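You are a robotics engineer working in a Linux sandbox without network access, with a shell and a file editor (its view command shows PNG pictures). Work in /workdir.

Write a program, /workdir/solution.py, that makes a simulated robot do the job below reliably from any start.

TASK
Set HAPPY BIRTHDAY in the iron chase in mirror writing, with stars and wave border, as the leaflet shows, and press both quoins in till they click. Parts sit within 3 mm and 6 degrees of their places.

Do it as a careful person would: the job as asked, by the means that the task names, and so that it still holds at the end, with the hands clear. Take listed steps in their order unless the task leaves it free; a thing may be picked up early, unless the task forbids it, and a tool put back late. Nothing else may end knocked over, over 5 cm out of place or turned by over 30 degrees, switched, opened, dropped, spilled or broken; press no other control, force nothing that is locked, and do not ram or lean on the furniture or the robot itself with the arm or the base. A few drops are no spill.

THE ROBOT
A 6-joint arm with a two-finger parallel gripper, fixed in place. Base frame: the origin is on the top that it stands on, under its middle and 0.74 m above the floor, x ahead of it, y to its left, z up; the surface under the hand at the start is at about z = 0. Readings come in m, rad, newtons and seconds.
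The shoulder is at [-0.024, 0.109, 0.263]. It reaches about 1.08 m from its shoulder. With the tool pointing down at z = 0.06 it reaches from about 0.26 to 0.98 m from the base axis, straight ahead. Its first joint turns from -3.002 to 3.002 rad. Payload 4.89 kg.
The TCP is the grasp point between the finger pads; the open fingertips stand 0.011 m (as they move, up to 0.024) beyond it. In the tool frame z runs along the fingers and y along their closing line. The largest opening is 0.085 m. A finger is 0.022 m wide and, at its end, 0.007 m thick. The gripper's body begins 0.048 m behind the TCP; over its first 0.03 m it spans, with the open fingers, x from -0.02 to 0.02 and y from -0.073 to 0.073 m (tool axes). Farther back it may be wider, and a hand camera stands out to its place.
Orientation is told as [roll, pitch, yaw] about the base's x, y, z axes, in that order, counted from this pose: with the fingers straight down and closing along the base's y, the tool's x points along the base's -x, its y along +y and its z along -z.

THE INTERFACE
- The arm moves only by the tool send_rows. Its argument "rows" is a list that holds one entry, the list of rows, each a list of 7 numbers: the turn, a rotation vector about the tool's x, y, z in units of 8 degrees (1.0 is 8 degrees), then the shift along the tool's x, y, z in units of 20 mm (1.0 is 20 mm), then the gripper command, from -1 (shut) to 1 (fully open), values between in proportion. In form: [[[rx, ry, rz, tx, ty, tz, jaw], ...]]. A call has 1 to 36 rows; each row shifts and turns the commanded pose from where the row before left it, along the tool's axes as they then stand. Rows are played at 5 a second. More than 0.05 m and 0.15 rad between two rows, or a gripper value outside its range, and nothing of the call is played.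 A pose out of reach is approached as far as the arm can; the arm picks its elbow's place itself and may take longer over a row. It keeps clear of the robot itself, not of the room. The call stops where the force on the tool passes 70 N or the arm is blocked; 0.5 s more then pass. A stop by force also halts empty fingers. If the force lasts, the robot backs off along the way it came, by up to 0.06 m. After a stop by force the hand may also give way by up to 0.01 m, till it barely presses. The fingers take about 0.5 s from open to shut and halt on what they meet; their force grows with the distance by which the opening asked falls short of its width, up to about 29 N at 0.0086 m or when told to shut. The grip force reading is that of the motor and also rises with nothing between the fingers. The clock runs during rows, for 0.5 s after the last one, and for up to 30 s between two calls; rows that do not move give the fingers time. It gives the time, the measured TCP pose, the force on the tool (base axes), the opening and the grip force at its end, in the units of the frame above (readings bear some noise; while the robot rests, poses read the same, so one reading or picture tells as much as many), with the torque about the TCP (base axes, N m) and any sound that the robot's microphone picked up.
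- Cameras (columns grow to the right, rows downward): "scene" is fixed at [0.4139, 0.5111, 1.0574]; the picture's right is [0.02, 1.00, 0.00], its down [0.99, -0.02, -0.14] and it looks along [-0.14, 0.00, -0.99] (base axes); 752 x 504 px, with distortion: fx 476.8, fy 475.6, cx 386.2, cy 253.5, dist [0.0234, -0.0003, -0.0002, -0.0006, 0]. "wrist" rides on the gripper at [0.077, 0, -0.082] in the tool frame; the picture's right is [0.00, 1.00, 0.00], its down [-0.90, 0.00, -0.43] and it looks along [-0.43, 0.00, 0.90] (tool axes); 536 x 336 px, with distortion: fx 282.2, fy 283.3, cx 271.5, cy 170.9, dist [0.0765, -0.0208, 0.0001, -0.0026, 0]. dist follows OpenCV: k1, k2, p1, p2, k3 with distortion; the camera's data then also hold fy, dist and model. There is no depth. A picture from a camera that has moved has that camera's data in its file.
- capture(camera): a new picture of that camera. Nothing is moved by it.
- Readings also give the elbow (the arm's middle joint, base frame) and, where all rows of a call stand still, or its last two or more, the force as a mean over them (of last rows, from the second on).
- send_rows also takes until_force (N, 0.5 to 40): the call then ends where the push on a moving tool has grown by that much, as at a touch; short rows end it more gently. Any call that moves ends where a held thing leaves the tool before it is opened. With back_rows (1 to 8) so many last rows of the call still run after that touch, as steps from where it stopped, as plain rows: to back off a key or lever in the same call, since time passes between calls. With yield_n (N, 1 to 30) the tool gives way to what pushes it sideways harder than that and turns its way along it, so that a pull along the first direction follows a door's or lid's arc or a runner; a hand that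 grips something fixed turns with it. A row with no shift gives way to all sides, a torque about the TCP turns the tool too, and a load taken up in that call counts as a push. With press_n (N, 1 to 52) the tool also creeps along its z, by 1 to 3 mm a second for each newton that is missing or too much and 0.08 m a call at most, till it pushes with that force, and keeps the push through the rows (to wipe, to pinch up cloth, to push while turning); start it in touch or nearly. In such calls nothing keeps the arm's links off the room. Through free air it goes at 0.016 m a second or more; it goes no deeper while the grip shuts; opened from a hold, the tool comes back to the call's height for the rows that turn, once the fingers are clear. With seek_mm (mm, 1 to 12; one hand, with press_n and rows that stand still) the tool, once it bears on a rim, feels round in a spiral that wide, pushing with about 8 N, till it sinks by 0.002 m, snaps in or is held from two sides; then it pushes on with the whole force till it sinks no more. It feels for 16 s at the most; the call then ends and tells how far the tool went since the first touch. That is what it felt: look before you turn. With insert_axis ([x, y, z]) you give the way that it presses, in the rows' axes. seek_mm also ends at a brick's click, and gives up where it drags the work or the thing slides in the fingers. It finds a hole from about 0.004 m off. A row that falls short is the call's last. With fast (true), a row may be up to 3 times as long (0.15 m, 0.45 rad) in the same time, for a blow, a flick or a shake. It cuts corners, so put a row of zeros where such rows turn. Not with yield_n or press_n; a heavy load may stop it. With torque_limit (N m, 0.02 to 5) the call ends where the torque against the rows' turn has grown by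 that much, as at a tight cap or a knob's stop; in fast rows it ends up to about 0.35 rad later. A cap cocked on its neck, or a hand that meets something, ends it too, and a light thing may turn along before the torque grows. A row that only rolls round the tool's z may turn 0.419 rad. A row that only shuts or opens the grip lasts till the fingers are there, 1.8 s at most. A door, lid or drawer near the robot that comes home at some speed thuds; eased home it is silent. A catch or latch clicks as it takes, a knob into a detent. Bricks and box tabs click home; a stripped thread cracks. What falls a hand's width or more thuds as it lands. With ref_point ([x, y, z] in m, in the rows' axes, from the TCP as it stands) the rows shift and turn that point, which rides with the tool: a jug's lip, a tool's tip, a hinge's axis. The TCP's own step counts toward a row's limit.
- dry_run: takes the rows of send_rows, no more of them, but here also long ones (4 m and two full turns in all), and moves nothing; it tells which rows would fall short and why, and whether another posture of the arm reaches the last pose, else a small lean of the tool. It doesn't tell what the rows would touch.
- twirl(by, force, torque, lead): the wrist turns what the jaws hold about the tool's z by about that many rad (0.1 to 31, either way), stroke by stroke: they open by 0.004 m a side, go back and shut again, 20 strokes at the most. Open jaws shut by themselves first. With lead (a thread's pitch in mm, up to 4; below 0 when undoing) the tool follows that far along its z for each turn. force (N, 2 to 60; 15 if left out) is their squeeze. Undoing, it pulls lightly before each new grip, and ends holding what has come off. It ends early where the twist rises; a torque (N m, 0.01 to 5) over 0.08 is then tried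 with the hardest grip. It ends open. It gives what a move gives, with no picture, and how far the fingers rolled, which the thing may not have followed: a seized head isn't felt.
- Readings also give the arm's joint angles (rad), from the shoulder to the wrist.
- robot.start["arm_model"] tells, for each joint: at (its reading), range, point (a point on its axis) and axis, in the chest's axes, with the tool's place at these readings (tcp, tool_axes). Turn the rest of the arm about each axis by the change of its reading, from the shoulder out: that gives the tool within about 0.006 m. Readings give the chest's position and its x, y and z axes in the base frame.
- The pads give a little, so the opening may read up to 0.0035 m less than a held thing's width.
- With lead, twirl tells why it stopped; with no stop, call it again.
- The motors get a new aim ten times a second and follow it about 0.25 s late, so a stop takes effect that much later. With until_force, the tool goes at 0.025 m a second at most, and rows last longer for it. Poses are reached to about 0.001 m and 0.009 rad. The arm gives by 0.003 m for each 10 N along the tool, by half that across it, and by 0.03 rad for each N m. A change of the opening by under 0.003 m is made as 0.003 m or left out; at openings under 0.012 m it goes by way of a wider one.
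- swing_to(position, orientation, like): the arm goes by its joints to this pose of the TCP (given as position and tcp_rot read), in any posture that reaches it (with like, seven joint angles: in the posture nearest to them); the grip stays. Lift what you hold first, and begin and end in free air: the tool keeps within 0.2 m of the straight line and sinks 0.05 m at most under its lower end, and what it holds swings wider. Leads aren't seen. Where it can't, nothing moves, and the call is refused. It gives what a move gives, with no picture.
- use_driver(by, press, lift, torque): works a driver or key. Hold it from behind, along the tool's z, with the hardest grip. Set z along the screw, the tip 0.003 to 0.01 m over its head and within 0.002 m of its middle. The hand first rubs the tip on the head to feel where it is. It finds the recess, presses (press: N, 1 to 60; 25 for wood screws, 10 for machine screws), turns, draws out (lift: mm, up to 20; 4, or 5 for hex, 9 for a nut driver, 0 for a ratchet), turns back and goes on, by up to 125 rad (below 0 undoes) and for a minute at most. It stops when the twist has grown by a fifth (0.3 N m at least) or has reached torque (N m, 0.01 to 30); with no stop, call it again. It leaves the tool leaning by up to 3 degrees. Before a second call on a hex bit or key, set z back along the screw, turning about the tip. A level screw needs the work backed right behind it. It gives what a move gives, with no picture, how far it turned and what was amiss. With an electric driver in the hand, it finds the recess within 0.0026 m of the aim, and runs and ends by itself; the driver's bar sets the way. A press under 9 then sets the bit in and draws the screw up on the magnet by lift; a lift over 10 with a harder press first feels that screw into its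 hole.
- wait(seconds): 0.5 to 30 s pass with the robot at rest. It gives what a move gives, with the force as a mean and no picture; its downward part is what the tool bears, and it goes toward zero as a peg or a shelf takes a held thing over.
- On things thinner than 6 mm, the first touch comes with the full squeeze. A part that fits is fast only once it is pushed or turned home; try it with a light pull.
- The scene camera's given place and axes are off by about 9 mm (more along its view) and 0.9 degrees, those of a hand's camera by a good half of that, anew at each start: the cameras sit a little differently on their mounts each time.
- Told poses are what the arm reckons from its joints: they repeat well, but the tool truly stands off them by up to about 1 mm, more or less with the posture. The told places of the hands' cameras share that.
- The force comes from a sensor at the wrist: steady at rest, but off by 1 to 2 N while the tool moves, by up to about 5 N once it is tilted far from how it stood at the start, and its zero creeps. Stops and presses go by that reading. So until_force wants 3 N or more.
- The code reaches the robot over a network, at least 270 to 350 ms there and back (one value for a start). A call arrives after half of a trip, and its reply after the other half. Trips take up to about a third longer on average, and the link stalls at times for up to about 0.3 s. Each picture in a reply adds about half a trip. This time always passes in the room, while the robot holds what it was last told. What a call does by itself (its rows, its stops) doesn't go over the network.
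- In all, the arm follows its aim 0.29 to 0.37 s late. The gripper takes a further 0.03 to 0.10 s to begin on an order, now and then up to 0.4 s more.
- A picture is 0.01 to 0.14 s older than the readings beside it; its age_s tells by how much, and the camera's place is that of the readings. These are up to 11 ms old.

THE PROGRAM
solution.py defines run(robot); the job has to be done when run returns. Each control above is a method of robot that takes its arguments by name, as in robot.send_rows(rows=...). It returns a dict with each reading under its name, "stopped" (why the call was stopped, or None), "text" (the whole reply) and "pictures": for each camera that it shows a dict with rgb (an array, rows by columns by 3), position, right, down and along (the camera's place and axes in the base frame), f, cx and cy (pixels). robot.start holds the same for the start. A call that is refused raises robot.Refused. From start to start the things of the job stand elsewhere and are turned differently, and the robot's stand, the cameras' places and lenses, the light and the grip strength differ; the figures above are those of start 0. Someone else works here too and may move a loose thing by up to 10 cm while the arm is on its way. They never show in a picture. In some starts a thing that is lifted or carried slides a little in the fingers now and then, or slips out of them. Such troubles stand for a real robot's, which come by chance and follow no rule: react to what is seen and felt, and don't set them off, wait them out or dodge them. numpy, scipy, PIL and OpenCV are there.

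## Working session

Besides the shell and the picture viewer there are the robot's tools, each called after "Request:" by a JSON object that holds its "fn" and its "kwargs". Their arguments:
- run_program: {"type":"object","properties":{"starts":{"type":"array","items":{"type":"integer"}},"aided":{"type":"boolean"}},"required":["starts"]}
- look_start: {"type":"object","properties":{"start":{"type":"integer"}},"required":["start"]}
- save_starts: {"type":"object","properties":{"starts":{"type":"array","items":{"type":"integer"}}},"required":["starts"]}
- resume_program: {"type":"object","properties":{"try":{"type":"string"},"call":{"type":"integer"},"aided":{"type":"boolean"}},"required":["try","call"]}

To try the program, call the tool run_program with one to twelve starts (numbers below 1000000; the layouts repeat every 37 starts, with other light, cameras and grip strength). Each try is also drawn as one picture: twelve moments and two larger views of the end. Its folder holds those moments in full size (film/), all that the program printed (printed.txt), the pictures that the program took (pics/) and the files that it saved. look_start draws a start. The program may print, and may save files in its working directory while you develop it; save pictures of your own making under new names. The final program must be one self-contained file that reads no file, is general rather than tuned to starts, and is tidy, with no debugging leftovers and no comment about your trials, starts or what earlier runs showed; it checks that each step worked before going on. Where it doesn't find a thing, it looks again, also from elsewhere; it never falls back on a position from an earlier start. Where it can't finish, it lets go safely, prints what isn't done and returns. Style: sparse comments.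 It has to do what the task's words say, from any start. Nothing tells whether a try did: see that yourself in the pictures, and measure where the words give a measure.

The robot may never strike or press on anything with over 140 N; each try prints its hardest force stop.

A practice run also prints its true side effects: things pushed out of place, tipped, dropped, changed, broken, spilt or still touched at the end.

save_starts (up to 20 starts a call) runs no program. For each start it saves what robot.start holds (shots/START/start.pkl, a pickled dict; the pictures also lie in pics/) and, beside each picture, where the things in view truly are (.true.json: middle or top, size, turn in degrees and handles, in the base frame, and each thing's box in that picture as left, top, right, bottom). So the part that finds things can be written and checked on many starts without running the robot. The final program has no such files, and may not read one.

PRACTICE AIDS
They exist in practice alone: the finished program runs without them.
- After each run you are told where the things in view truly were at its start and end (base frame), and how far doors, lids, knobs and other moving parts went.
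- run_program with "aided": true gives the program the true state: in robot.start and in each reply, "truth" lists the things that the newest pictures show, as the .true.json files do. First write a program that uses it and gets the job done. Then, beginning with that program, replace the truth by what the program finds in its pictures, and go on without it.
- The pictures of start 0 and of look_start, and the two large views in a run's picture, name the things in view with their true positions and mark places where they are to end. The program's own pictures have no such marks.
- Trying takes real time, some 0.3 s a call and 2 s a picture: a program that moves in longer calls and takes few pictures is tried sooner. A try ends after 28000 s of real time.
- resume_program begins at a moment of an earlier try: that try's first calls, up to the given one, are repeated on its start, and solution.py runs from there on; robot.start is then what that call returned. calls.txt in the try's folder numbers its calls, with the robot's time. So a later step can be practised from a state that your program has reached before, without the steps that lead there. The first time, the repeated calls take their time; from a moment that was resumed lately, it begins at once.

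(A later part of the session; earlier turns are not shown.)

```bash
cd /workdir; cat src/g_plan.py
```

```text
HOVER = 0.055


class Slot:
    """A part's place in the chase's frame."""

    def __init__(self, kind, channel, x):
        self.kind, self.channel = kind, channel
        self.seat = pose(p=(x, CHANNELS[channel][:, 1].mean(), FLOOR + kind.half[2]))

    def holds(self, T):
        """Whether a part at the pose T sits in this place."""
        miss = untwist(inv(self.seat) @ T)
        return norm(miss[3:]) < 0.005 and norm(miss[:3]) < 6 * DEG and displacement(self.kind.half, T, self.seat) < 0.0065


def forme():
    """The slots in the order of work. In mirror writing each line begins at the right."""
    slots, quoins, end = [], [], CHANNELS[0][:, 0].max()
    for channel, line in enumerate(("*HAPPY*", "BIRTHDAY")):
        edge = end
        for letter in line:
            slots.append(Slot(TYPE[letter], channel, edge - TYPE[letter].half[0]))
            edge -= 2 * TYPE[letter].half[0]
        quoins.append(Slot(QUOIN, channel, (edge - end) / 2))
    return slots + [Slot(WAVE, 2, 0)] + quoins


class Grasp:
    """A tool pose in the part's frame, with the part's width between the fingers; askew, it takes the corners."""

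    def __init__(self, tool, width, margin=0.006, askew=False):
        self.tool, self.width, self.opening, self.askew = tool, width, width + 2 * margin, askew


def hover(T):
    """The pose from which open fingers come beside a part: from above, or from behind if it is a tall one."""
    raised = np.array(T)
    raised[..., :3, 3] += HOVER * np.where(T[..., 2:3, 3] > 0.055, -T[..., :3, 2], unit(EZ - T[..., 2:3, 1] * T[..., :3, 1]))
    return raised


def as_balls(half, T):
    P = lattice(*[np.linspace(-h, h, int(h / 0.012) + 2) for h in half])
    return np.c_[apply(T, P), np.zeros(len(P))]


def displacement(half, a, b):
    return norm(apply(a, corners(half)) - apply(b, corners(half)), axis=1).max()


def headroom(part, tools, width, up):
    """How far the hand stays above the part's lowest point when that direction of the part is up."""
    balls = hand_balls(width)
    heights = (up @ tools[:, :3, :3]) @ balls[:, :3].T + (tools[:, :3, 3] @ up)[:, None] - balls[:, 3]
    return heights.min(1) + np.abs(up) @ part.half


def one_per_turn(poses, costs):
    """The index of the cheapest pose of each orientation, the cheapest first; infinite costs are left out."""
    best = {}
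    for k in np.argsort(costs)[:np.isfinite(costs).sum()]:
        best.setdefault(poses[k][:3, :3].tobytes(), k)
    return list(best.values())


def turns_to_upright(kind, up):
    if up[2] or (kind is WAVE and up[1]):
        return 0 if up[2] > 0 else 2
    return 1


@cache
def grasps(kind, axis):
    """Tool poses that close along the axis and cover enough of the part, with a cost for each."""
    low, high = np.r_[-kind.half[:2], kind.flank.min() if axis == 0 else -kind.half[2]], np.r_[kind.half[:2], kind.flank.max()]
    face = lattice(*[(0,) if k == axis else np.arange(low[k] + 0.001, high[k], 0.002) for k in range(3)])
    tips = lattice(*[(0,) if k == axis else np.linspace(-h - 0.002, h + 0.002, 19) for k, h in enumerate(kind.half)])
    y, tools, costs = np.eye(3)[axis], [], []
    for angle in np.arange(0, 360, 10) * DEG:
        z = turn(y, angle) @ np.roll(y, 1)
        x = np.cross(y, z)
        offset = face - tips[:, None]
        covered = (np.abs(offset @ x) < 0.011) & (np.abs(offset @ z + 0.015) < 0.015)
        area = covered.sum(1) * 4
        lever = norm(covered @ face, axis=1) / np.maximum(covered.sum(1), 1)
        for k in np.flatnonzero((area > 55) & (lever < 0.036)):
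            T = pose(np.c_[x, y, z], tips[k] - z * fingertip(2 * kind.half[axis]))
            tools += [T, T @ HALF_TURN]
            costs += [300 / min(area[k], 260) + lever[k] / 0.03 + (axis == 2) * 0.5] * 2
    return np.array(tools), np.array(costs)


class Planner:
    """Chooses how to take a part, and where to put it down if it cannot go straight into the chase."""

    def __init__(self, bench):
        self.bench, self.arm = bench, bench.arm

    def obstacles(self, part):
        return [self.bench.board.box, *self.bench.chase.bars, *self.bench.boxes(part)]

    def room_for(self, tools, grasp, boxes):
        """The hand's least clearance while it comes down to the poses and shuts."""
        gap = self.arm.clearance(tools, grasp.width, boxes)
        for share in (0, 0.3, 1):
            free = gap > 0
            if free.any():
                raised = tools[free] + share * (hover(tools[free]) - tools[free])
                gap[free] = np.minimum(gap[free], self.arm.clearance(raised, grasp.opening, boxes))
        return gap

    def setting_grasps(self, kind, slot):
        """Grasps from above that leave the part's right side free and can reach the slot, if one is given."""
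        width, found = 2 * kind.half[1], []
        for pitch in np.array([0, -10, 10, -20, 20]) * DEG:
            tip = np.array([0 if kind is WAVE else kind.half[0] - 0.013, 0, kind.half[2] - 0.0095 + 0.011 * abs(pitch)])
            for roll in (0, np.pi):
                R = turn(EY, pitch) @ turn(EZ, roll) @ DOWN
                tool = pose(R, tip - R[:, 2] * fingertip(width))
                put = self.bench.chase.pose @ slot.seat @ tool if slot else None
                if not slot or self.arm.clearance([put, hover(put)], width).min() > 0.002:
                    found += [Grasp(tool, width, margin) for margin in (0.006, 0.003)]
            if found:
                break
        return found

    def setting_grasp(self, part, slot):
        """The best grasp that takes the part straight to the slot, or None; a part may count as turned round."""
        options = []
        for T in part.equal_poses:
            for grasp in self.setting_grasps(part.kind, slot):
                ends = np.array([T, self.bench.chase.pose @ slot.seat]) @ grasp.tool
                if self.room_for(ends[:1], grasp, self.obstacles(part))[0] > 0.002:
                    roll = np.ptp(self.arm.model.solve(ends)[0][:, 5])
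                    options.append((self.arm.effort(ends)[0] + roll + 10 * (grasp.opening < grasp.width + 0.01), grasp, T))
        if not options:
            return None
        _, grasp, part.pose = min(options, key=lambda option: option[0])
        return grasp

    def pickups(self, part, T, up, skew):
        """For each direction the best grasp that takes the part at the pose T and can land it with its axis up upward."""
        options = []
        for axis in range(3):
            width = 2 * part.half @ np.abs(turn(up, skew)[:, axis])
            if up[axis] or abs(T[2, axis]) > 0.6 or width > 0.06:
                continue
            tools, costs = grasps(part.kind, axis)
            tools = pose(turn(up, skew)) @ tools
            lean, landing_lean = -tools[:, :3, 2] @ T[2, :3], -tools[:, :3, 2] @ up
            keep = (lean > 0.3) & (landing_lean > 0.3)
            tools, costs = tools[keep], (costs + 2 * (1 - lean) + 2 * (1 - landing_lean))[keep]
            above = headroom(part, tools, width, up)
            keep = (above > 0.002) & (headroom(part, tools, width, T[2, :3]) > 0.0015)
            tools, costs, above = tools[keep], costs[keep], above[keep]
            if not keep.any():
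                continue
            for margin in (0.006, 0.003):
                taken, jaws = T @ tools, Grasp(None, width, margin)
                gap = self.room_for(taken, jaws, self.obstacles(part))
                gap[self.arm.clearance(taken, jaws.opening, [(T, part.half)]) < 0.001] = 0
                gap[self.arm.clearance(hover(taken), jaws.opening, [(T, part.half)]) < 0.008] = 0
                total = costs + 0.1 * self.arm.effort(taken) + (margin < 0.006)
                total += np.maximum(0.004 - gap, 0) / 0.002 + np.maximum(0.004 - above, 0) / 0.002
                options += [(total[k], Grasp(tools[k], width, margin, skew != 0)) for k in np.flatnonzero(gap > 0.0015)]
        return [options[k][1] for k in one_per_turn([grasp.tool for _, grasp in options], [c for c, _ in options])]

    def landings(self, part, up):
        """Free, level places for the part with its axis up upward, with a cost for each."""
        bench = self.bench
        spots = lattice(np.arange(-0.3, 0.35, 0.03), np.arange(-0.3, 0.11, 0.03), (0,))
        places = apply(bench.board.pose, spots)
        turns = np.array([turn(EZ, a) @ align(up, EZ) for a in np.arange(0, 360, 30) * DEG])
        reach = norm(places[:, :2] - self.arm.model.origin[:2], axis=1)
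        levels = bench.level(places)
        poses = np.array([resting(part.kind, R, p, level) for p, level in zip(places, levels) for R in turns])
        cost = np.repeat(3 * norm(places - bench.chase.place, axis=1) + 20 * (reach - 0.58) ** 2 + (levels == 0), len(turns))
        halo = as_balls((part.half + 0.015) * (up == 0), np.eye(4))[:, :3]
        P = halo @ poses[:, :3, :3].transpose(0, 2, 1) + poses[:, None, :3, 3]
        level = bench.level(P)
        P[..., 2] = 0.015
        gap = np.min([box_distance(body, P).min(1) for body in [bench.chase.box, *bench.boxes(part), *self.arm.STAND]], 0)
        keep = (np.ptp(level, axis=1) == 0) & (gap > 0.012)
        return poses[keep], (cost + np.maximum(0.04 - gap, 0) / 0.015)[keep]

    def transfers(self, part, T, up, slot, skew=0):
        """Yields grasps, each with a pose in which it can put the part down; an upright part can be set from there."""
        options = self.pickups(part, T, up, skew)
        if not options:
            return
        boxes, (poses, cost) = self.obstacles(part), self.landings(part, up)
        if up[2] > 0:
            free = np.zeros(len(poses), bool)
            for grasp in self.setting_grasps(part.kind, slot)[::2]:
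                taken = poses @ grasp.tool
                free |= (self.room_for(taken, grasp, boxes) > 0.005) & (self.arm.clearance(hover(taken), grasp.opening) > 0.02)
            poses, cost = poses[free], cost[free]
        for grasp in options if len(poses) else ():
            put = poses @ grasp.tool
            good = self.arm.clearance(hover(put), grasp.opening, boxes, 0.02) > 0.012
            good &= self.arm.clearance(put, grasp.width, boxes) > 0.0015
            good &= self.arm.clearance(put, grasp.width + 0.008, boxes) > 0.0015
            q = self.arm.model.solve(np.array([T @ grasp.tool, *put]))[0]
            total = cost + 0.2 * np.abs(q[1:] - q[0]).max(1) + 2 * np.maximum(np.abs(q[1:, 5]) - 2.6, 0)
            for k in one_per_turn(poses, np.where(good, total, np.inf))[::2]:
                if self.arm.clearance([hover(put[k])], grasp.opening, [(poses[k], part.half)]) > 0.009:
                    yield grasp, poses[k]

    def transfer(self, part, slot, T=None, moves=4):
        """The first grasp and landing of a way to get the part upright and free to be set; None if there is none."""
        T = part.pose if T is None else T
        now = Part(part.kind, T).up
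        turns = turns_to_upright(part.kind, now)
        ups = [[EZ], [EZ], [EX, -EX]][turns]
        for up in ups + [now] * (0 < turns < moves):
            for grasp, landing in islice(self.transfers(part, T, up, slot), 10):
                if up[2] > 0 or self.transfer(part, slot, landing, turns_to_upright(part.kind, up)):
                    return grasp, landing
        return None

    def fetch(self, part, slot):
        """A grasp askew to the part's sides, with a landing, for a part that the hand cannot face squarely."""
        skews = np.array([12, -12, 24, -24, 36, -36, 45, -45]) * DEG
        return next((plan for skew in skews for plan in self.transfers(part, part.pose, part.up, slot, skew)), None)

    def pushers(self, part, way, reach):
        """Tool poses in which the shut fingertips stand a little behind the part, the most upright first."""
        side, bottom = np.cross(EZ, way), part.place[2] - np.abs(part.pose[2, :3]) @ part.half
        heading = turn(EZ, np.arctan2(way[1], way[0])) @ DOWN
        leans = sorted(lattice((0, -15, 15, -30, 30), (0, -15, 15, -30, 30)) * DEG, key=norm)
        turns = np.array([turn(way, a) @ turn(side, b) @ turn(EZ, k * np.pi / 2) @ heading for a, b in leans for k in range(4)])
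        tips = lattice((-0.011, 0.011), (-0.007, 0.007), (fingertip(0),)) @ turns.transpose(0, 2, 1)
        places = (part.place - way * (reach + 0.008)) * (1, 1, 0) - (tips.mean(1) @ side)[:, None] * side
        places -= (tips @ way).max(1)[:, None] * way + tips[..., 2].min(1)[:, None] * EZ
        heights = [h for h in bottom + np.array([0.004, 0.008, 0.012]) if h < 2 * part.place[2] - bottom - 0.004]
        return np.array([pose(R, p + EZ * h) for R, p in zip(turns, places) for h in heights])

    def shove(self, part, slot):
        """The ends of a push that brings the part to where it can be taken, or None."""
        T, boxes = part.pose, self.obstacles(part)
        body = as_balls(part.half - 0.002, T)[:, :3]
        ways = [(unit(T[:3, k] * (s, s, 0)), part.half[k]) for k in range(3) for s in (1, -1) if abs(T[2, k]) < 0.6]
        for length in (0.03, 0.05, 0.08, 0.12, 0.16, 0.21, 0.26, 0.31, 0.37):
            for way, reach in ways:
                track = np.linspace(0, length, int(length / 0.01) + 1)[:, None] * way
                if min(box_distance(other, body + track[:, None]).min() for other in boxes + self.arm.room + self.arm.STAND) < -0.001:
                    continue
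                if np.ptp(self.bench.level(part.place + track)) > 0:
                    continue
                tools = self.pushers(part, way, reach)
                tools = tools[self.room_for(tools, Grasp(None, 0, 0), [part.box, *boxes]) > 0.002]
                for d in track + way * 0.008:
                    if len(tools):
                        tools = tools[self.arm.clearance([shifted(tool, d) for tool in tools], 0, boxes) > 0.002]
                if len(tools) and self.transfer(part, slot, shifted(T, way * (length - 0.015))):
                    return tools[0], shifted(tools[0], way * (length + 0.008))
        return None
```

```bash
cd /workdir; cat src/h_job.py
```

```text
WAVE_TILT = 4 * DEG


def tipped(kind, angle):
    """A turn about a part's lower right edge that lifts its left end."""
    toe = kind.half * (1, 0, -1)
    return pose(p=toe) @ pose(turn(EY, angle)) @ pose(p=-toe)


class Compositor:
    """Carries out the job, slot by slot."""

    def __init__(self, robot):
        self.arm = Arm(robot)
        self.bench = Bench(self.arm)
        self.planner = Planner(self.bench)
        self.slots = forme()
        self.held = self.grasp = self.in_hand = None
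        self.focus, self.proofed, self.bias = None, False, {}

    @property
    def empty(self):
        return [slot for slot in self.slots if slot not in self.bench.placed]

    @property
    def unlocked(self):
        return [slot for slot in self.slots if slot.kind is QUOIN and slot.channel not in self.bench.locked]

    @property
    def gripping(self):
        return self.held is not None and abs(self.arm.opening - self.grasp.width) < 0.005

    def touched(self, path, **options):
        """Follows the path; tells whether a touch ended the move."""
        stopped = self.arm.follow(path, **options)
        if stopped and any(reason in stopped for reason in ("left the tool", "blocked", "out of reach")):
            if "left the tool" not in stopped:
                log("SHUN", self.arm.state["text"][:400], np.array(self.arm.state["joint angles"]).tolist())
                self.arm.shun(path[-1])
            raise Trouble(stopped)
        return bool(stopped)

    def feel(self, goal, force, step=0.001):
        return self.touched(self.arm.line(self.arm.aim, goal, step), until_force=force)

    def rise(self):
        self.touched(self.arm.line(self.arm.aim, hover(self.arm.aim), 0.015))

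    def take(self, part, grasp):
        """Picks the part up; gives False if a last look shows that the plan has to be made anew."""
        arm, bench, planned = self.arm, self.bench, part.pose
        self.focus = part.place
        arm.travel(hover(planned @ grasp.tool), bench.boxes(), grasp.opening)
        view = bench.snap()
        ok = bench.confirm(part, [view])
        log("confirm", part.kind.name, ok, bench.last_seen, untwist(inv(planned) @ bench.last_seen.pose))
        if not ok and not bench.confirm(part, bench.look(part.place)):
            bench.loose.remove(part)
            raise Trouble(f"'{part.kind.name}' is not where it was")
        if displacement(part.half, part.pose, planned) > 0.004 or (ok and bench.misread(part, view)):
            return False
        goal = part.pose @ grasp.tool
        if not ok:
            arm.travel(hover(goal), bench.boxes(), grasp.opening)
        bench.loose.remove(part)
        self.touched([hover(goal), *arm.line(hover(goal), goal, 0.005)], until_force=8)
        if norm((arm.tool - goal)[:3, 3]) > 0.003:
            arm.shun(goal)
            raise Trouble("the fingers met something")
        in_hand = inv(arm.tool) @ part.pose
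        arm.grip(0)
        log("grip", arm.opening, grasp.width, untwist(inv(goal) @ arm.tool))
        least = 2 * part.half.min() if grasp.askew else grasp.width
        if not least - 0.0045 < arm.opening < grasp.width + 0.0045:
            arm.grip(max(grasp.opening, arm.opening + 0.008))
            arm.shun(goal)
            raise Trouble(f"'{part.kind.name}' is not between the fingers as planned")
        R, p = in_hand[:3, :3], in_hand[:3, 3]
        closing = EY if grasp.askew else R[:, np.abs(R[1]).argmax()]
        self.held, self.grasp, grasp.width = part, grasp, arm.opening
        self.hold(pose(align(closing * np.sign(closing[1]), EY) @ R, p * (1, 0, 1)))
        self.rise()
        return True

    def hold(self, in_hand):
        self.in_hand, self.arm.load = in_hand, as_balls(self.held.half, in_hand)

    def inspect(self):
        """Pictures the held part, and notes it if it has slid between the fingers."""
        view, tool, part = self.bench.snap(), self.arm.tool, self.held
        if not self.gripping:
            raise Trouble("the held thing left the tool")
        seen = Part(part.kind, tool @ self.in_hand, [view])
        seen.fit((12, 10, 7, 5, 3, 2, 2), (0.002, 0.1, 0.002, 0.003, 0.001, 0.003), tool[:3, :3])
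        slid = departure(inv(tool) @ seen.pose, self.in_hand)
        log("inspect", seen.shown(), seen, slid)
        if seen.shown() and (norm(slid[3:]) > 0.004 or abs(slid[1]) > (0.03 if part.kind is WAVE else 0.12)):
            self.hold(nudged(self.in_hand, slid * (0, 1, 0, 1, 0, 1)))
            log("SLID")
        return view

    def let_go(self):
        T = self.arm.tool @ self.in_hand
        self.held, self.arm.load = None, np.zeros((0, 4))
        self.arm.grip(self.grasp.width + 0.008)
        self.rise()
        return T

    def put_down(self, landing):
        arm, bench, part = self.arm, self.bench, self.held
        arm.travel(hover(landing @ inv(self.in_hand)), bench.boxes())
        self.inspect()
        self.focus, goal = landing[:3, 3], landing @ inv(self.in_hand)
        self.touched([hover(goal), *arm.line(hover(goal), shifted(goal, 0.007 * EZ), 0.005)], until_force=8)
        if (arm.tool - goal)[2, 3] > 0.011:
            raise Trouble("something is in the way of putting a part down")
        self.feel(shifted(goal, -0.006 * EZ), 3)
        T = self.let_go()
        long = T[:3, int(part.kind is not WAVE)]
        if part.kind is WAVE and abs(long[2]) > 0.9:
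            part.pose, part.flat = resting(WAVE, landing[:3, :3], T[:3, 3], float(bench.level(T[:3, 3]))), True
        else:
            bench.views = []
            part = bench.study(T[:3, 3], np.arctan2(long[1], long[0]), part.kind is WAVE)
        log("staged", part, part and part.up, untwist(inv(landing) @ T))
        if part is None:
            raise Trouble("a part is not where it was put down")
        part.staged = True
        bench.loose.append(part)

    def push(self, part, start, end):
        """Pushes the part along with the shut fingertips, then finds it again."""
        arm, bench = self.arm, self.bench
        self.focus = part.place
        arm.travel(hover(start), bench.boxes(), 0)
        bench.loose.remove(part)
        if self.feel(start, 6, 0.005):
            arm.shun(start)
            raise Trouble("the fingers met something")
        hit = self.feel(end, 6, 0.005)
        way = (arm.tool - start)[:3, 3]
        log("pushed", hit, way)
        self.touched([shifted(arm.aim, -0.004 * unit(way))])
        self.rise()
        self.focus = part.place + way
        bench.search(self.focus)

    def steer(self, goal, normal):
        """Trims the hand's place across the normal till it reads as the goal does."""
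        arm = self.arm
        for _ in range(3):
            miss = (goal - arm.tool)[:3, 3]
            miss -= normal * (miss @ normal)
            if norm(miss) < 0.001 and abs(miss @ self.bench.chase.pose[:3, 1]) < 0.0003:
                break
            self.touched([shifted(arm.aim, 0.8 * miss)])

    def offset(self, slot, point=(0, 0, 0)):
        """How far a point of the held part is from where it belongs, in the chase's axes."""
        return apply(inv(self.bench.chase.pose @ slot.seat) @ self.arm.tool @ self.in_hand, point) - point

    def sink(self, slot, height, point):
        """Lowers the held part till the point is that far above its place, feeling for the channel on the way."""
        arm, normal = self.arm, self.bench.chase.pose[:3, 2]
        for force in (4, 8):
            if self.offset(slot, point)[2] > height + 0.003:
                hit = self.feel(shifted(arm.aim, normal * (height - self.offset(slot, point)[2])), force)
                log("sink", force, hit, self.offset(slot, point), arm.state["force"])
        if self.offset(slot, point)[2] > DEPTH - 0.0035:
            self.touched([arm.aim] * 3, press_n=8, seek_mm=3, insert_axis=list(-normal @ arm.aim[:3, :3]))
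            log("seek", str(arm.state["stopped"])[:40], self.offset(slot, point))
        return self.offset(slot, point)[2] < DEPTH - 0.0035

    def slide(self, slot):
        """Eases the held part off what it bears on, and slides it to the right till it touches."""
        arm, (right, _, normal) = self.arm, self.bench.chase.pose[:3, :3].T
        for force, enough in ((3.5, -0.0015 if slot.kind is not WAVE else 1), (6, -0.005), (7, -0.005)):
            if self.offset(slot)[0] < -0.003:
                self.touched([shifted(arm.aim, arm.give + normal * 0.0012)])
            hit = self.feel(shifted(arm.aim, right * (0.0025 - self.offset(slot)[0])), force)
            log("slide", hit, self.offset(slot), np.round(self.arm.state["force"] @ self.bench.chase.pose[:3, :3], 1).tolist())
            if self.offset(slot)[0] > enough:
                return True
        return False

    def lay_wave(self, slot):
        """Swings the wave's left end down into the channel and pushes it to the floor."""
        arm, normal = self.arm, self.bench.chase.pose[:3, 2]
        start = arm.aim @ self.in_hand
        hit = self.touched([start @ tipped(WAVE, -a) @ inv(self.in_hand) for a in np.linspace(0, WAVE_TILT, 13)], until_force=8)
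        log("level", hit, self.offset(slot), arm.state["moment"])
        for force in (8, 12):
            self.feel(shifted(arm.aim, -normal * (self.offset(slot)[2] + 0.002)), force)
            log("down", self.offset(slot), arm.state["moment"])
            if self.offset(slot)[2] < 0.0025:
                return True
            self.slide(slot)
        return False

    def enter(self, slot, gap):
        """Lowers the held part by the gap left of its place, the wave right end first; tells whether it went in."""
        arm, bench, kind = self.arm, self.bench, slot.kind
        toe, roll = kind.half * (1, 0, -1), self.grasp.tool[1, 1] > 0
        bias = self.bias.get(roll, self.bias.get(not roll, 0))
        lead = pose(p=(-gap, bias, 0)) @ tipped(kind, WAVE_TILT * (kind is WAVE))

        def held_at(height):
            return bench.chase.pose @ slot.seat @ pose(p=EZ * height) @ lead @ inv(self.in_hand)

        arm.travel(held_at(0.04), bench.boxes())
        self.focus = bench.chase.place
        view = self.inspect()
        slid = departure(self.in_hand, inv(self.grasp.tool))
        if norm(slid[3:]) > 0.009 or norm(slid[:3]) > 0.2:
            raise Trouble(f"'{kind.name}' has slid between the fingers")
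        before = bench.chase.pose
        if not bench.follow_chase([view], [(arm.tool @ self.in_hand, kind.half)]):
            if not bench.follow_chase(bench.look(bench.chase.place, distance=0.22)):
                raise Trouble("the chase is not where it was")
            arm.travel(held_at(0.04), bench.boxes())
        log("chase", bench.last_chase, untwist(inv(before) @ bench.chase.pose))
        brink = held_at(DEPTH + 0.004)
        self.touched([held_at(0.035), *arm.line(held_at(0.035), brink, 0.005)], until_force=7)
        log("brink", bool(arm.state["stopped"]), self.offset(slot, toe), "bias", float(bias))
        if self.offset(slot, toe)[2] > DEPTH + 0.008:
            return False
        self.steer(brink, bench.chase.pose[:3, 2])
        aimed = self.offset(slot, toe)[1]
        if not self.sink(slot, 0.004 if kind is WAVE else -0.001, toe):
            return False
        guided = self.offset(slot, toe)[1] - aimed
        middle = aimed + guided + np.sign(guided) * 0.0004 * (abs(guided) > 0.0006)
        self.bias[roll] = np.clip(0.3 * bias + 0.7 * middle, -0.0025, 0.0025)
        return True

    def insert(self, slot):
        """Sets the held part in the slot, and checks how it sits."""
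        arm, bench, part = self.arm, self.bench, self.held
        for gap in np.array((0, 1, -1) if part.kind is QUOIN else (5, 8, 11)) * MM:
            home = self.enter(slot, gap) and (part.kind is QUOIN or self.slide(slot))
            if home and (part.kind is not WAVE or self.lay_wave(slot)):
                break
            self.touched(arm.line(arm.aim, shifted(arm.aim, 0.03 * bench.chase.pose[:3, 2]), 0.01))
        else:
            raise Trouble(f"'{part.kind.name}' does not go into its channel")
        self.proofed, released = False, self.let_go()
        part.pose, part.flat, bench.placed[slot] = bench.chase.pose @ slot.seat, False, part
        view = bench.snap()
        bench.follow_chase([view])
        ok = bench.seated(slot, [view])
        log("seated", part.kind.name, ok, bench.last_seen, bench.last_miss, bench.last_chase)
        if not ok and not bench.checked_closely(slot):
            part.pose = released
            bench.loose.append(bench.placed.pop(slot))
            raise Trouble(f"'{part.kind.name}' does not sit in its place")

    def press(self, slot):
        """Presses the quoin in with the shut fingertips till it clicks."""
        arm, bench = self.arm, self.bench
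        self.focus, clicks = bench.chase.place, arm.clicks
        top = bench.chase.pose @ slot.seat @ pose(p=(-0.001, 0, QUOIN.half[2] + 0.01))
        turns = lattice((0, -12, 12), (0, -12, 12), (90, -90)) * DEG
        tools = np.array([top @ pose(turn(EX, a) @ turn(EY, b) @ turn(EZ, c) @ DOWN) for a, b, c in turns])
        tools = tools @ pose(p=-EZ * fingertip(0))
        blocked = np.minimum(arm.clearance(tools, 0), arm.clearance(hover(tools), 0)) < 0.002
        goal = tools[(arm.effort(tools) + 100 * blocked + 60 * norm(turns[:, :2], axis=1)).argmin()]
        arm.travel(hover(goal), bench.boxes(), 0)
        if not self.feel(goal, 8, 0.005):
            self.steer(goal, top[:3, 2])
            self.feel(shifted(arm.aim, -0.014 * top[:3, 2]), 6)
        for force in (25, 35, 45):
            self.touched([arm.aim] * 8, press_n=force)
            log("press", force, apply(inv(bench.chase.pose @ slot.seat), apply(arm.tool, EZ * fingertip(0))), arm.state["force"])
            if arm.clicks > clicks:
                bench.locked.add(slot.channel)
                break
        self.rise()
        if slot.channel not in bench.locked:
            raise Trouble("the quoin did not click")

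    def shift(self, part):
        """Moves the part to a free place, turning it toward upright; else pushes it, or makes room round it."""
        bench, planner = self.bench, self.planner
        wanted = {slot.kind: slot for slot in reversed(self.empty)}
        slot = wanted.get(part.kind)
        plan = planner.transfer(part, slot)
        if not plan:
            stroke = planner.shove(part, slot)
            if stroke:
                log("shove", part, part.pose[2, :3], apply(inv(self.bench.board.pose), part.place))
                self.push(part, *stroke)
                return
        neighbours = [other for other in bench.loose if other is not part and (other.kind in wanted or other.kind in UNREAD)
                      and not other.staged and box_distance(part.box, other.place) < 0.09]
        mover = part
        while not plan and neighbours:
            mover = min(neighbours, key=lambda other: box_distance(part.box, other.place))
            neighbours.remove(mover)
            plan = planner.transfer(mover, wanted.get(mover.kind))
        if not plan:
            mover, plan = part, planner.fetch(part, slot)
        if not plan:
            part.sure, self.focus = False, part.place
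            self.arm.shunned.clear()
            raise Trouble(f"'{part.kind.name}' cannot be taken where it lies")
        grasp, landing = plan
        log("shift", mover, mover.pose[2, :3], apply(inv(self.bench.board.pose), mover.place), "lean", -(mover.pose @ grasp.tool)[2, 2], -(landing @ grasp.tool)[2, 2], "to", landing[2, :3], apply(inv(self.bench.board.pose), landing[:3, 3]), "ASKEW" * bool(grasp.askew))
        if self.take(mover, grasp):
            self.put_down(landing)

    def candidates(self, slot):
        """The loose parts of the slot's kind, or else the blocks that are not read yet."""
        fitting = [part for part in self.bench.loose if part.kind is slot.kind]
        unread = [part for part in self.bench.loose if part.kind in UNREAD and slot.kind in TYPE.values()]
        return sorted(fitting or unread, key=lambda part: (not part.staged, norm(part.place - self.bench.chase.place)))

    def fill(self, slot):
        """Takes the next step toward filling the slot."""
        if not self.candidates(slot):
            have, need = ([thing.kind for thing in things] for things in (self.bench.loose, self.empty))
            self.bench.reread([part for part in self.bench.loose if have.count(part.kind) > need.count(part.kind)])
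        fitting = self.candidates(slot)
        if not fitting:
            self.focus = None
            raise Trouble(f"'{slot.kind.name}' is not found")
        for part in fitting:
            grasp = part.kind is slot.kind and part.up[2] > 0 and self.planner.setting_grasp(part, slot)
            if grasp:
                if self.take(part, grasp):
                    self.insert(slot)
                return
        self.shift(fitting[0])

    def tally(self):
        """Counts as set what sits in its place with no gap to its right; all else in the chase counts as loose."""
        bench, broken = self.bench, set()
        for slot in self.slots:
            if slot.channel in broken and slot in bench.placed:
                bench.loose.append(bench.placed.pop(slot))
            for part in bench.loose if slot.channel not in broken and slot not in bench.placed else ():
                for T in part.equal_poses:
                    if part.kind is slot.kind and slot.holds(inv(bench.chase.pose) @ T):
                        part.pose, bench.placed[slot], self.proofed = T, part, False
                        log("ADOPTED", part)
            if slot not in bench.placed:
                broken.add(slot.channel)
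        bench.loose = [part for part in bench.loose if part not in bench.placed.values()]

    def step(self):
        bench = self.bench
        self.tally()
        strays = [part for part in bench.loose if part.kind is not CLUTTER and bench.level(part.place) > 0.012]
        if strays and self.empty:
            self.shift(min(strays, key=lambda part: part.place @ bench.chase.pose[:3, 0]))
        elif self.empty:
            self.fill(self.empty[0])
        elif not self.proofed:
            bench.search(bench.chase.place)
            self.proofed = True
        else:
            self.press(self.unlocked[0])

    def lift_clear(self):
        arm = self.arm
        if not self.gripping:
            self.held, arm.load = None, np.zeros((0, 4))
        height = arm.aim[2, 3]
        if height < 0.06 or (height < 0.16 and arm.clearance([hover(arm.aim)], arm.opening) > 0.002):
            arm.move(hover(arm.aim), 0.015)

    def free_hand(self):
        if self.gripping:
            arm, part = self.arm, self.held
            poses, cost = self.planner.landings(part, self.held.up)
            put, boxes = poses @ inv(self.in_hand), self.planner.obstacles(part)
            cost += 100 * (np.minimum(arm.clearance(put, self.grasp.opening, boxes), arm.clearance(hover(put), self.grasp.opening, boxes)) < 0.001)
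            self.put_down(poses[(cost + 0.2 * arm.effort(put)).argmin()])

    def recover(self, everywhere):
        """Finds out afresh how things stand, and ends with an empty hand."""
        self.lift_clear()
        if everywhere or self.focus is None:
            self.bench.survey()
        else:
            self.bench.search(self.focus)
        for part in self.bench.loose:
            log("part", part, apply(inv(self.bench.board.pose), part.place), part.pose[2, :3])
        if self.held and not self.gripping:
            raise Trouble("the held thing left the tool")
        self.free_hand()

    def work(self):
        """Goes on as long as it gets further."""
        best, idle, lost = 0, 0, True
        while idle < 36 and (self.empty or self.unlocked):
            try:
                if lost:
                    self.recover(idle > 18)
                else:
                    self.step()
                idle, lost = idle + 1, False
            except (Trouble, ValueError, self.arm.robot.Refused) as trouble:
                print("Looking again:", trouble)
                log("trouble", self.arm.state["time"], "" if isinstance(trouble, Trouble) else traceback.format_exc())
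                if self.held and not self.gripping:
                    self.focus = self.arm.tool[:3, 3]
                idle, lost = idle + 3, True
            done = len(self.bench.placed) + len(self.bench.locked)
            if done > best:
                best, idle = done, 0
                self.arm.shunned.clear()

    def retire(self):
        """Lets go, lifts the hand clear and tells what is not done."""
        arm, bench = self.arm, self.bench
        try:
            self.lift_clear()
            self.free_hand()
        except (Trouble, arm.robot.Refused):
            if self.gripping:
                arm.move(shifted(arm.aim, -EZ * arm.aim[2, 3]), 0.003, until_force=4)
                self.let_go()
        if bench.surveyed:
            views = bench.look(bench.chase.place, distance=0.22)
            if bench.follow_chase(views):
                for slot in list(bench.placed):
                    if bench.seated(slot, views) is False and not bench.checked_closely(slot):
                        del bench.placed[slot]
                    log("final", slot.kind.name, bench.last_seen, bench.last_miss)
        for slot in self.empty:
            print(f"Not done: '{slot.kind.name}' is not set in line {slot.channel + 1}.")
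        for slot in self.unlocked:
            print(f"Not done: the quoin of line {slot.channel + 1} is not pressed in.")
        if not self.empty and not self.unlocked:
            print("The forme is set, and both quoins have clicked.")


def run(robot):
    job = Compositor(robot)
    try:
        job.work()
    finally:
        job.retire()
```

```bash
cd /workdir; pkill -f t21.py; ls runs/018_start9; grep -n "" runs/018_start9/out.txt | cut -c1-230 | sed -n 1,400p | awk 'NR>=60' | head -130
```

```text
calls.txt
film
film.png
log.pkl
out.txt
pics
printed.txt
solution.py
60:213 part <P e0.74 L0.96 v3 sure flat > [-164.8  -20.2   16. ] [   0.   -0. 1000.]
61:213 part <P e0.74 L0.91 v5 sure flat > [ -79.1 -191.7    7. ] [  -0.   -0. 1000.]
62:213 part <I e0.86 L0.90 v5 sure flat > [ -22.2 -191.5    7. ] [   0.   -0. 1000.]
63:213 part <S e0.73 L0.94 v4 sure flat > [-196.1  -85.    16. ] [  -0.   -0. 1000.]
64:213 part <N e0.70 L0.96 v2 sure flat > [134.3 -19.7  16. ] [  -0.   -0. 1000.]
65:213 part <quoin e0.81 v3 sure flat [0.8, 0.63, 0.47, 0.46]> [-162.1   95.6   13.5] [1000.    0.    0.]
66:213 part <T e0.76 L0.96 v5 sure flat > [-267.5  -59.    16. ] [   0.   -0. 1000.]
67:213 part <B e0.88 L0.94 v3 sure flat > [157.2  30.   16. ] [   0.   -0. 1000.]
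68:213 part <quoin e0.76 v3 sure flat [0.78, 0.69, 0.4, 0.34]> [122.9  92.2  13.5] [-1000.    -0.     0.]
69:213 part <A e0.75 L0.92 v3 sure flat > [ 183.2 -103.7   16. ] [  -0.   -0. 1000.]
70:213 part <E e0.77 L0.90 v3 sure flat > [191.1 -19.5  16. ] [   0.    0. 1000.]
71:213 part <H e0.81 L0.94 v3 sure flat > [-248.3   70.9   16. ] [   0.    0. 1000.]
72:213 part <D e0.74 L0.91 v4 sure > [-296.6 -160.5   11.6] [  5.6 331.8 943.3]
73:213 part <?20 e0.20 v3 sure flat [0.35, 0.34, 0.31, 0.13]> [-389.9 -125.9    7. ] [   0.   -0. 1000.]
74:213 part <?12 e0.08 v5 flat [0.24, 0.23, 0.23, 0.23]> [-393.2  -78.8    7. ] [  -0.    0. 1000.]
75:213 part <?12 e0.12 v5 flat [0.28, 0.27, 0.27, 0.27]> [-392.9  -20.7    7. ] [  -0.   -0. 1000.]
76:213 part <Y e0.71 L0.95 v3 sure > [-388.6   37.    15.9] [  9.6   8.4 999.9]
77:213 part <?20 e0.08 v5 flat [0.23, 0.23, 0.22, 0.22]> [-389.1   83.5    7. ] [  -0.   -0. 1000.]
78:213 part <?20 e0.12 v5 flat [0.27, 0.27, 0.27, 0.1]> [-389.6  127.5    7. ] [  -0.   -0. 1000.]
79:213 part <Y e0.87 L0.96 v1 sure flat > [283.2 144.1  16. ] [   0.    0. 1000.]
80:213 part <R e0.67 L0.94 v2 sure flat > [267.5 -22.2  16. ] [   0.   -0. 1000.]
81:213 part <?15 e0.34 v5 flat [0.36, 0.31, 0.31, 0.29]> [355.8  40.   12. ] [-1000.     0.     0.]
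82:213 part <?20 e0.09 v5 flat [0.22, 0.21, 0.18, 0.06]> [-388.5  -45.7    7. ] [  -0.    0. 1000.]
83:213 part <A e0.72 L0.94 v2 sure flat > [ 134.9 -212.     7. ] [  -0.    0. 1000.]
84:215 confirm A True <A e0.82 L0.97 v1 flat > [-0.   0.  -2.4 -0.4  0.1  0. ]
85:217 grip 33.9m 34.0m [ 0.   0.   0.8  0.1 -0.3  0.8]
86:220 inspect True <A e0.68 L0.80 v1 > [-0.3 29.6  0.3 -0.6 -0.  -0.4]
87:220 chase [ 58.1  81.1 120.6] [-13.9  -2.9   1.   -0.1   0.8   0.9]
88:221 brink False [-5.1  0.3 14.5] bias 0.2m
89:222 sink 4 True [-5.3 -0.1  9.4] [0.4, -0.8, -0.5]
90:223 sink 8 False [-4.8 -0.3  0.2] [1.0, 0.5, 0.6]
91:225 slide True [0.8 0.  1. ] [-1.1, 0.6, -1.0]
92:228 seated A True <A e0.71 L0.90 v1 > [-1.6 -2.5  4.5  0.2 -0.4  0.2] [ 62.7  71.2 120.3]
93:230 confirm P True <P e0.85 L0.98 v1 flat > [-0.  -0.   0.4  0.4  0.2 -0. ]
94:232 grip 33.9m 34.0m [ 0.  -2.   3.1 -0.2 -0.2 -0.6]
95:235 inspect True <P e0.50 L0.78 v1 > [ 0.1 27.1 -0.2  0.3 -0.   0.5]
96:235 chase [ 45.2  83.1 108.7] [ 0.8 -9.4 -0.5 -0.1  0.3 -0.6]
97:236 brink False [-4.7  0.9 14.7] bias 0.2m
98:240 sink 4 True [-5.6  0.2 10. ] [0.4, 0.6, 0.0]
99:241 sink 8 True [-5.4 -0.2  9.6] [0.7, 0.4, 0.2]
100:242 seek stopped in row 3: it sank and bears agai [-9.7 -0.4 -0. ]
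101:244 slide True [ 1.1 -1.   0.7] [-1.4, 0.1, -0.8]
102:247 seated P True <P e0.88 L0.99 v1 > [ 1.1 -1.9 -8.9 -0.1 -0.3 -0.9] [ 50.8  87.3 116.4]
103:249 confirm P True <P e0.92 L0.95 v1 flat > [-0.   0.   3.3 -0.4  0.4  0. ]
104:251 grip 33.9m 34.0m [2.  0.  3.2 0.2 0.2 0.4]
105:254 inspect True <P e0.76 L0.90 v1 > [-0.4  8.9  0.4 -2.1  0.1  1.3]
106:254 chase [ 52.8  71.1 110.3] [ 0.8 -5.9 11.1  0.1  0.3  0.1]
107:255 brink False [-4.9 -0.8 14.2] bias -0.1m
108:259 sink 4 True [-5.5  0.1  8.9] [0.3, 0.2, -0.9]
109:260 sink 8 False [-5.4  0.2 -0.4] [-0.3, 0.1, 0.6]
110:262 slide True [ 1.5 -0.  -0.1] [-1.8, 0.4, -0.1]
111:265 seated P True <P e0.82 L0.92 v1 > [ 6.2 -8.   6.7 -0.7 -0.4 -0.4] [ 61.9  67.6 117.6]
112:267 confirm Y True <Y e0.89 L0.99 v1 > [-8.3 -6.7  3.3  0.5 -0.2  0.1]
113:269 grip 33.9m 34.0m [-2.  -0.6 -4.3 -0.1  0.1  0.5]
114:272 inspect True <Y e0.52 L0.88 v1 > [-0.1 71.2  0.1  1.4 -0.3  0. ]
115:272 chase [40.  38.4 81.2] [ -9.6 -13.6   3.1   0.4  -0.   -1.2]
116:273 brink False [-4.9 -0.7 14. ] bias -0.5m
117:274 sink 4 True [-4.8 -0.2  1.2] [0.3, -0.1, 0.3]
118:276 slide True [ 0.7 -0.6  2.8] [-1.5, 1.1, -0.5]
119:279 seated Y True <Y e0.81 L0.99 v1 > [ 8.  -4.2 -7.2 -1.5  0.  -0.6] [42.9 52.9 91.3]
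120:279 shift <?20 e0.09 v5 flat [0.22, 0.21, 0.18, 0.06]> [  -0.    0. 1000.] [-388.5  -45.7    7. ] lean 0.64 0.64 to [   0.    0. 1000.] [-210.   -0.   16.] 
121:281 confirm ? False <?20 e0.09 v1 flat > [ 0.  -0.  -5.9 -0.2 -1.5  0. ]
122:283 Looking again: '?' is not where it was
123:283 trouble 887.00 
124:355 part <wave e0.80 L0.96 v1 sure flat > [-31.7 129.   16. ] [  -0.    0. 1000.]
125:355 part <I e0.86 L0.90 v5 sure flat > [ -22.2 -191.5    7. ] [   0.   -0. 1000.]
126:355 part <S e0.73 L0.96 v4 sure flat > [-195.7  -85.    16. ] [  -0.   -0. 1000.]
127:355 part <N e0.70 L0.96 v2 sure flat > [134.5 -20.   16. ] [  -0.   -0. 1000.]
128:355 part <quoin e0.81 v3 sure flat [0.8, 0.63, 0.47, 0.46]> [-162.1   95.6   13.5] [1000.    0.    0.]
129:355 part <T e0.76 L0.89 v5 sure flat > [-268.2  -58.8   16. ] [   0.   -0. 1000.]
130:355 part <B e0.88 L0.95 v3 sure flat > [157.3  29.9  16. ] [   0.   -0. 1000.]
131:355 part <quoin e0.76 v3 sure flat [0.78, 0.69, 0.4, 0.34]> [123.1  92.1  13.5] [-1000.    -0.     0.]
132:355 part <E e0.77 L0.92 v3 sure flat > [191.2 -19.5  16. ] [   0.    0. 1000.]
133:355 part <H e0.81 L0.92 v3 sure flat > [-248.7   70.9   16. ] [   0.    0. 1000.]
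134:355 part <D e0.74 L0.91 v4 sure > [-296.6 -160.5   11.6] [  5.6 331.8 943.3]
135:355 part <Y e0.87 L0.96 v1 sure flat > [283.2 144.1  16. ] [   0.    0. 1000.]
136:355 part <R e0.67 L0.94 v2 sure flat > [267.5 -22.2  16. ] [   0.   -0. 1000.]
137:355 part <?15 e0.34 v5 flat [0.36, 0.31, 0.31, 0.29]> [355.8  40.   12. ] [-1000.     0.     0.]
138:355 part <A e0.72 L0.94 v2 sure flat > [ 134.9 -212.     7. ] [  -0.    0. 1000.]
139:355 part <?18 e0.15 v5 flat [0.31, 0.31, 0.29, 0.27]> [-390.3 -126.3    7. ] [  -0.   -0. 1000.]
140:355 part <?12 e0.12 v5 flat [0.27, 0.26, 0.26, 0.25]> [-393.1  -22.2    7. ] [  -0.   -0. 1000.]
141:355 part <?12 e0.10 v5 flat [0.24, 0.24, 0.23, 0.23]> [-392.7   25.     7. ] [  -0.   -0. 1000.]
142:355 part <?12 e0.10 v5 flat [0.24, 0.23, 0.23, 0.22]> [-392.9   81.1    7. ] [  -0.   -0. 1000.]
143:355 part <?15 e0.11 v5 flat [0.26, 0.25, 0.25, 0.24]> [-391.3  126.9    7. ] [  -0.   -0. 1000.]
144:355 part <?20 e0.07 v5 flat [0.23, 0.22, 0.22, 0.2]> [-387.5   59.4    5.5] [-1000.    -0.    -0.]
145:355 shift <?12 e0.12 v5 flat [0.27, 0.26, 0.26, 0.25]> [  -0.   -0. 1000.] [-393.1  -22.2    7. ] lean 1.00 1.00 to [   0.    0. 1000.] [-210.   -0.   16.] 
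146:357 confirm ? False <?12 e0.14 v1 flat > [-0.   0.  16.3  0.4 -0.7 -0. ]
147:359 Looking again: '?' is not where it was
148:359 trouble 1218.70 
149:440 part <wave e0.80 L0.96 v1 sure flat > [-31.7 129.   16. ] [  -0.    0. 1000.]
150:440 part <I e0.86 L0.90 v5 sure flat > [ -22.2 -191.5    7. ] [   0.   -0. 1000.]
151:440 part <S e0.73 L0.95 v4 sure flat > [-196.   -85.1   16. ] [  -0.   -0. 1000.]
152:440 part <N e0.70 L0.96 v2 sure flat > [134.3 -20.1  16. ] [  -0.   -0. 1000.]
153:440 part <quoin e0.81 v3 sure flat [0.8, 0.63, 0.47, 0.46]> [-162.1   95.6   13.5] [1000.    0.    0.]
154:440 part <T e0.76 L0.95 v5 sure flat > [-267.3  -59.5   16. ] [   0.   -0. 1000.]
155:440 part <B e0.88 L0.95 v3 sure flat > [157.2  29.8  16. ] [   0.   -0. 1000.]
156:440 part <quoin e0.76 v3 sure flat [0.78, 0.69, 0.4, 0.34]> [122.9  92.1  13.5] [-1000.    -0.     0.]
157:440 part <E e0.77 L0.93 v3 sure flat > [191.3 -19.7  16. ] [   0.   -0. 1000.]
158:440 part <H e0.81 L0.91 v3 sure flat > [-248.8   70.9   16. ] [   0.    0. 1000.]
159:440 part <D e0.74 L0.91 v4 sure > [-296.6 -160.5   11.6] [  5.6 331.8 943.3]
160:440 part <Y e0.87 L0.96 v1 sure flat > [283.2 144.1  16. ] [   0.    0. 1000.]
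161:440 part <R e0.67 L0.94 v2 sure flat > [267.5 -22.2  16. ] [   0.   -0. 1000.]
162:440 part <?15 e0.34 v5 flat [0.36, 0.31, 0.31, 0.29]> [355.8  40.   12. ] [-1000.     0.     0.]
163:440 part <A e0.72 L0.94 v2 sure flat > [ 134.9 -212.     7. ] [  -0.    0. 1000.]
164:440 part <?12 e0.09 v5 flat [0.25, 0.24, 0.24, 0.23]> [-392.3  -93.3    7. ] [  -0.   -0. 1000.]
165:440 part <?12 e0.11 v5 flat [0.25, 0.25, 0.24, 0.24]> [-392.9  -22.     7. ] [  -0.   -0. 1000.]
166:440 part <?12 e0.10 v5 flat [0.25, 0.24, 0.24, 0.24]> [-393.    28.5    7. ] [  -0.   -0. 1000.]
167:440 part <?12 e0.09 v5 flat [0.23, 0.22, 0.22, 0.22]> [-392.9   81.     7. ] [  -0.    0. 1000.]
168:440 part <?18 e0.12 v5 flat [0.28, 0.27, 0.27, 0.27]> [-390.4  127.3    7. ] [  -0.    0. 1000.]
169:440 part <?20 e0.15 v5 flat [0.33, 0.33, 0.33, 0.3]> [-390.3 -126.1    7. ] [  -0.   -0. 1000.]
170:440 part <?12 e0.12 v5 flat [0.27, 0.24, 0.23, 0.22]> [-387.7  -65.1    1.5] [-1000.    -0.    -0.]
171:440 shift <?12 e0.09 v5 flat [0.25, 0.24, 0.24, 0.23]> [  -0.   -0. 1000.] [-392.3  -93.3    7. ] lean 0.98 0.98 to [   0.    0. 1000.] [-300.   30.   16.] 
172:442 confirm ? False <?12 e0.19 v1 flat > [-0.   0.  10.  -0.7  7.6 -0. ]
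173:447 grip 0.0m 12.0m [-0.5  1.5 -3.1  0.6 -0.1  0. ]
174:448 Looking again: '?' is not between the fingers as planned
175:448 trouble 1633.40 
176:500 part <wave e0.80 L0.96 v1 sure flat > [-31.7 129.   16. ] [  -0.    0. 1000.]
177:500 part <I e0.86 L0.90 v5 sure flat > [ -22.2 -191.5    7. ] [   0.   -0. 1000.]
178:500 part <S e0.73 L0.95 v4 sure flat > [-195.9  -85.    16. ] [  -0.   -0. 1000.]
179:500 part <N e0.70 L0.96 v2 sure flat > [134.3 -20.   16. ] [  -0.   -0. 1000.]
180:500 part <quoin e0.81 v3 sure flat [0.8, 0.63, 0.47, 0.46]> [-162.1   95.6   13.5] [1000.    0.    0.]
181:500 part <T e0.76 L0.96 v5 sure flat > [-267.5  -59.    16. ] [   0.   -0. 1000.]
182:500 part <B e0.88 L0.95 v3 sure flat > [157.3  29.9  16. ] [   0.   -0. 1000.]
183:500 part <quoin e0.76 v3 sure flat [0.78, 0.69, 0.4, 0.34]> [122.9  92.1  13.5] [-1000.    -0.     0.]
184:500 part <E e0.77 L0.91 v3 sure flat > [191.1 -19.5  16. ] [   0.   -0. 1000.]
185:500 part <H e0.81 L0.91 v3 sure flat > [-248.8   70.9   16. ] [   0.    0. 1000.]
186:500 part <D e0.74 L0.92 v4 sure > [-296.4 -160.9   11.4] [ 18.2 320.5 947.1]
187:500 part <Y e0.87 L0.96 v1 sure flat > [283.2 144.1  16. ] [   0.    0. 1000.]
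188:500 part <R e0.67 L0.94 v2 sure flat > [267.5 -22.2  16. ] [   0.   -0. 1000.]
189:500 part <?15 e0.34 v5 flat [0.36, 0.31, 0.31, 0.29]> [355.8  40.   12. ] [-1000.     0.     0.]
```

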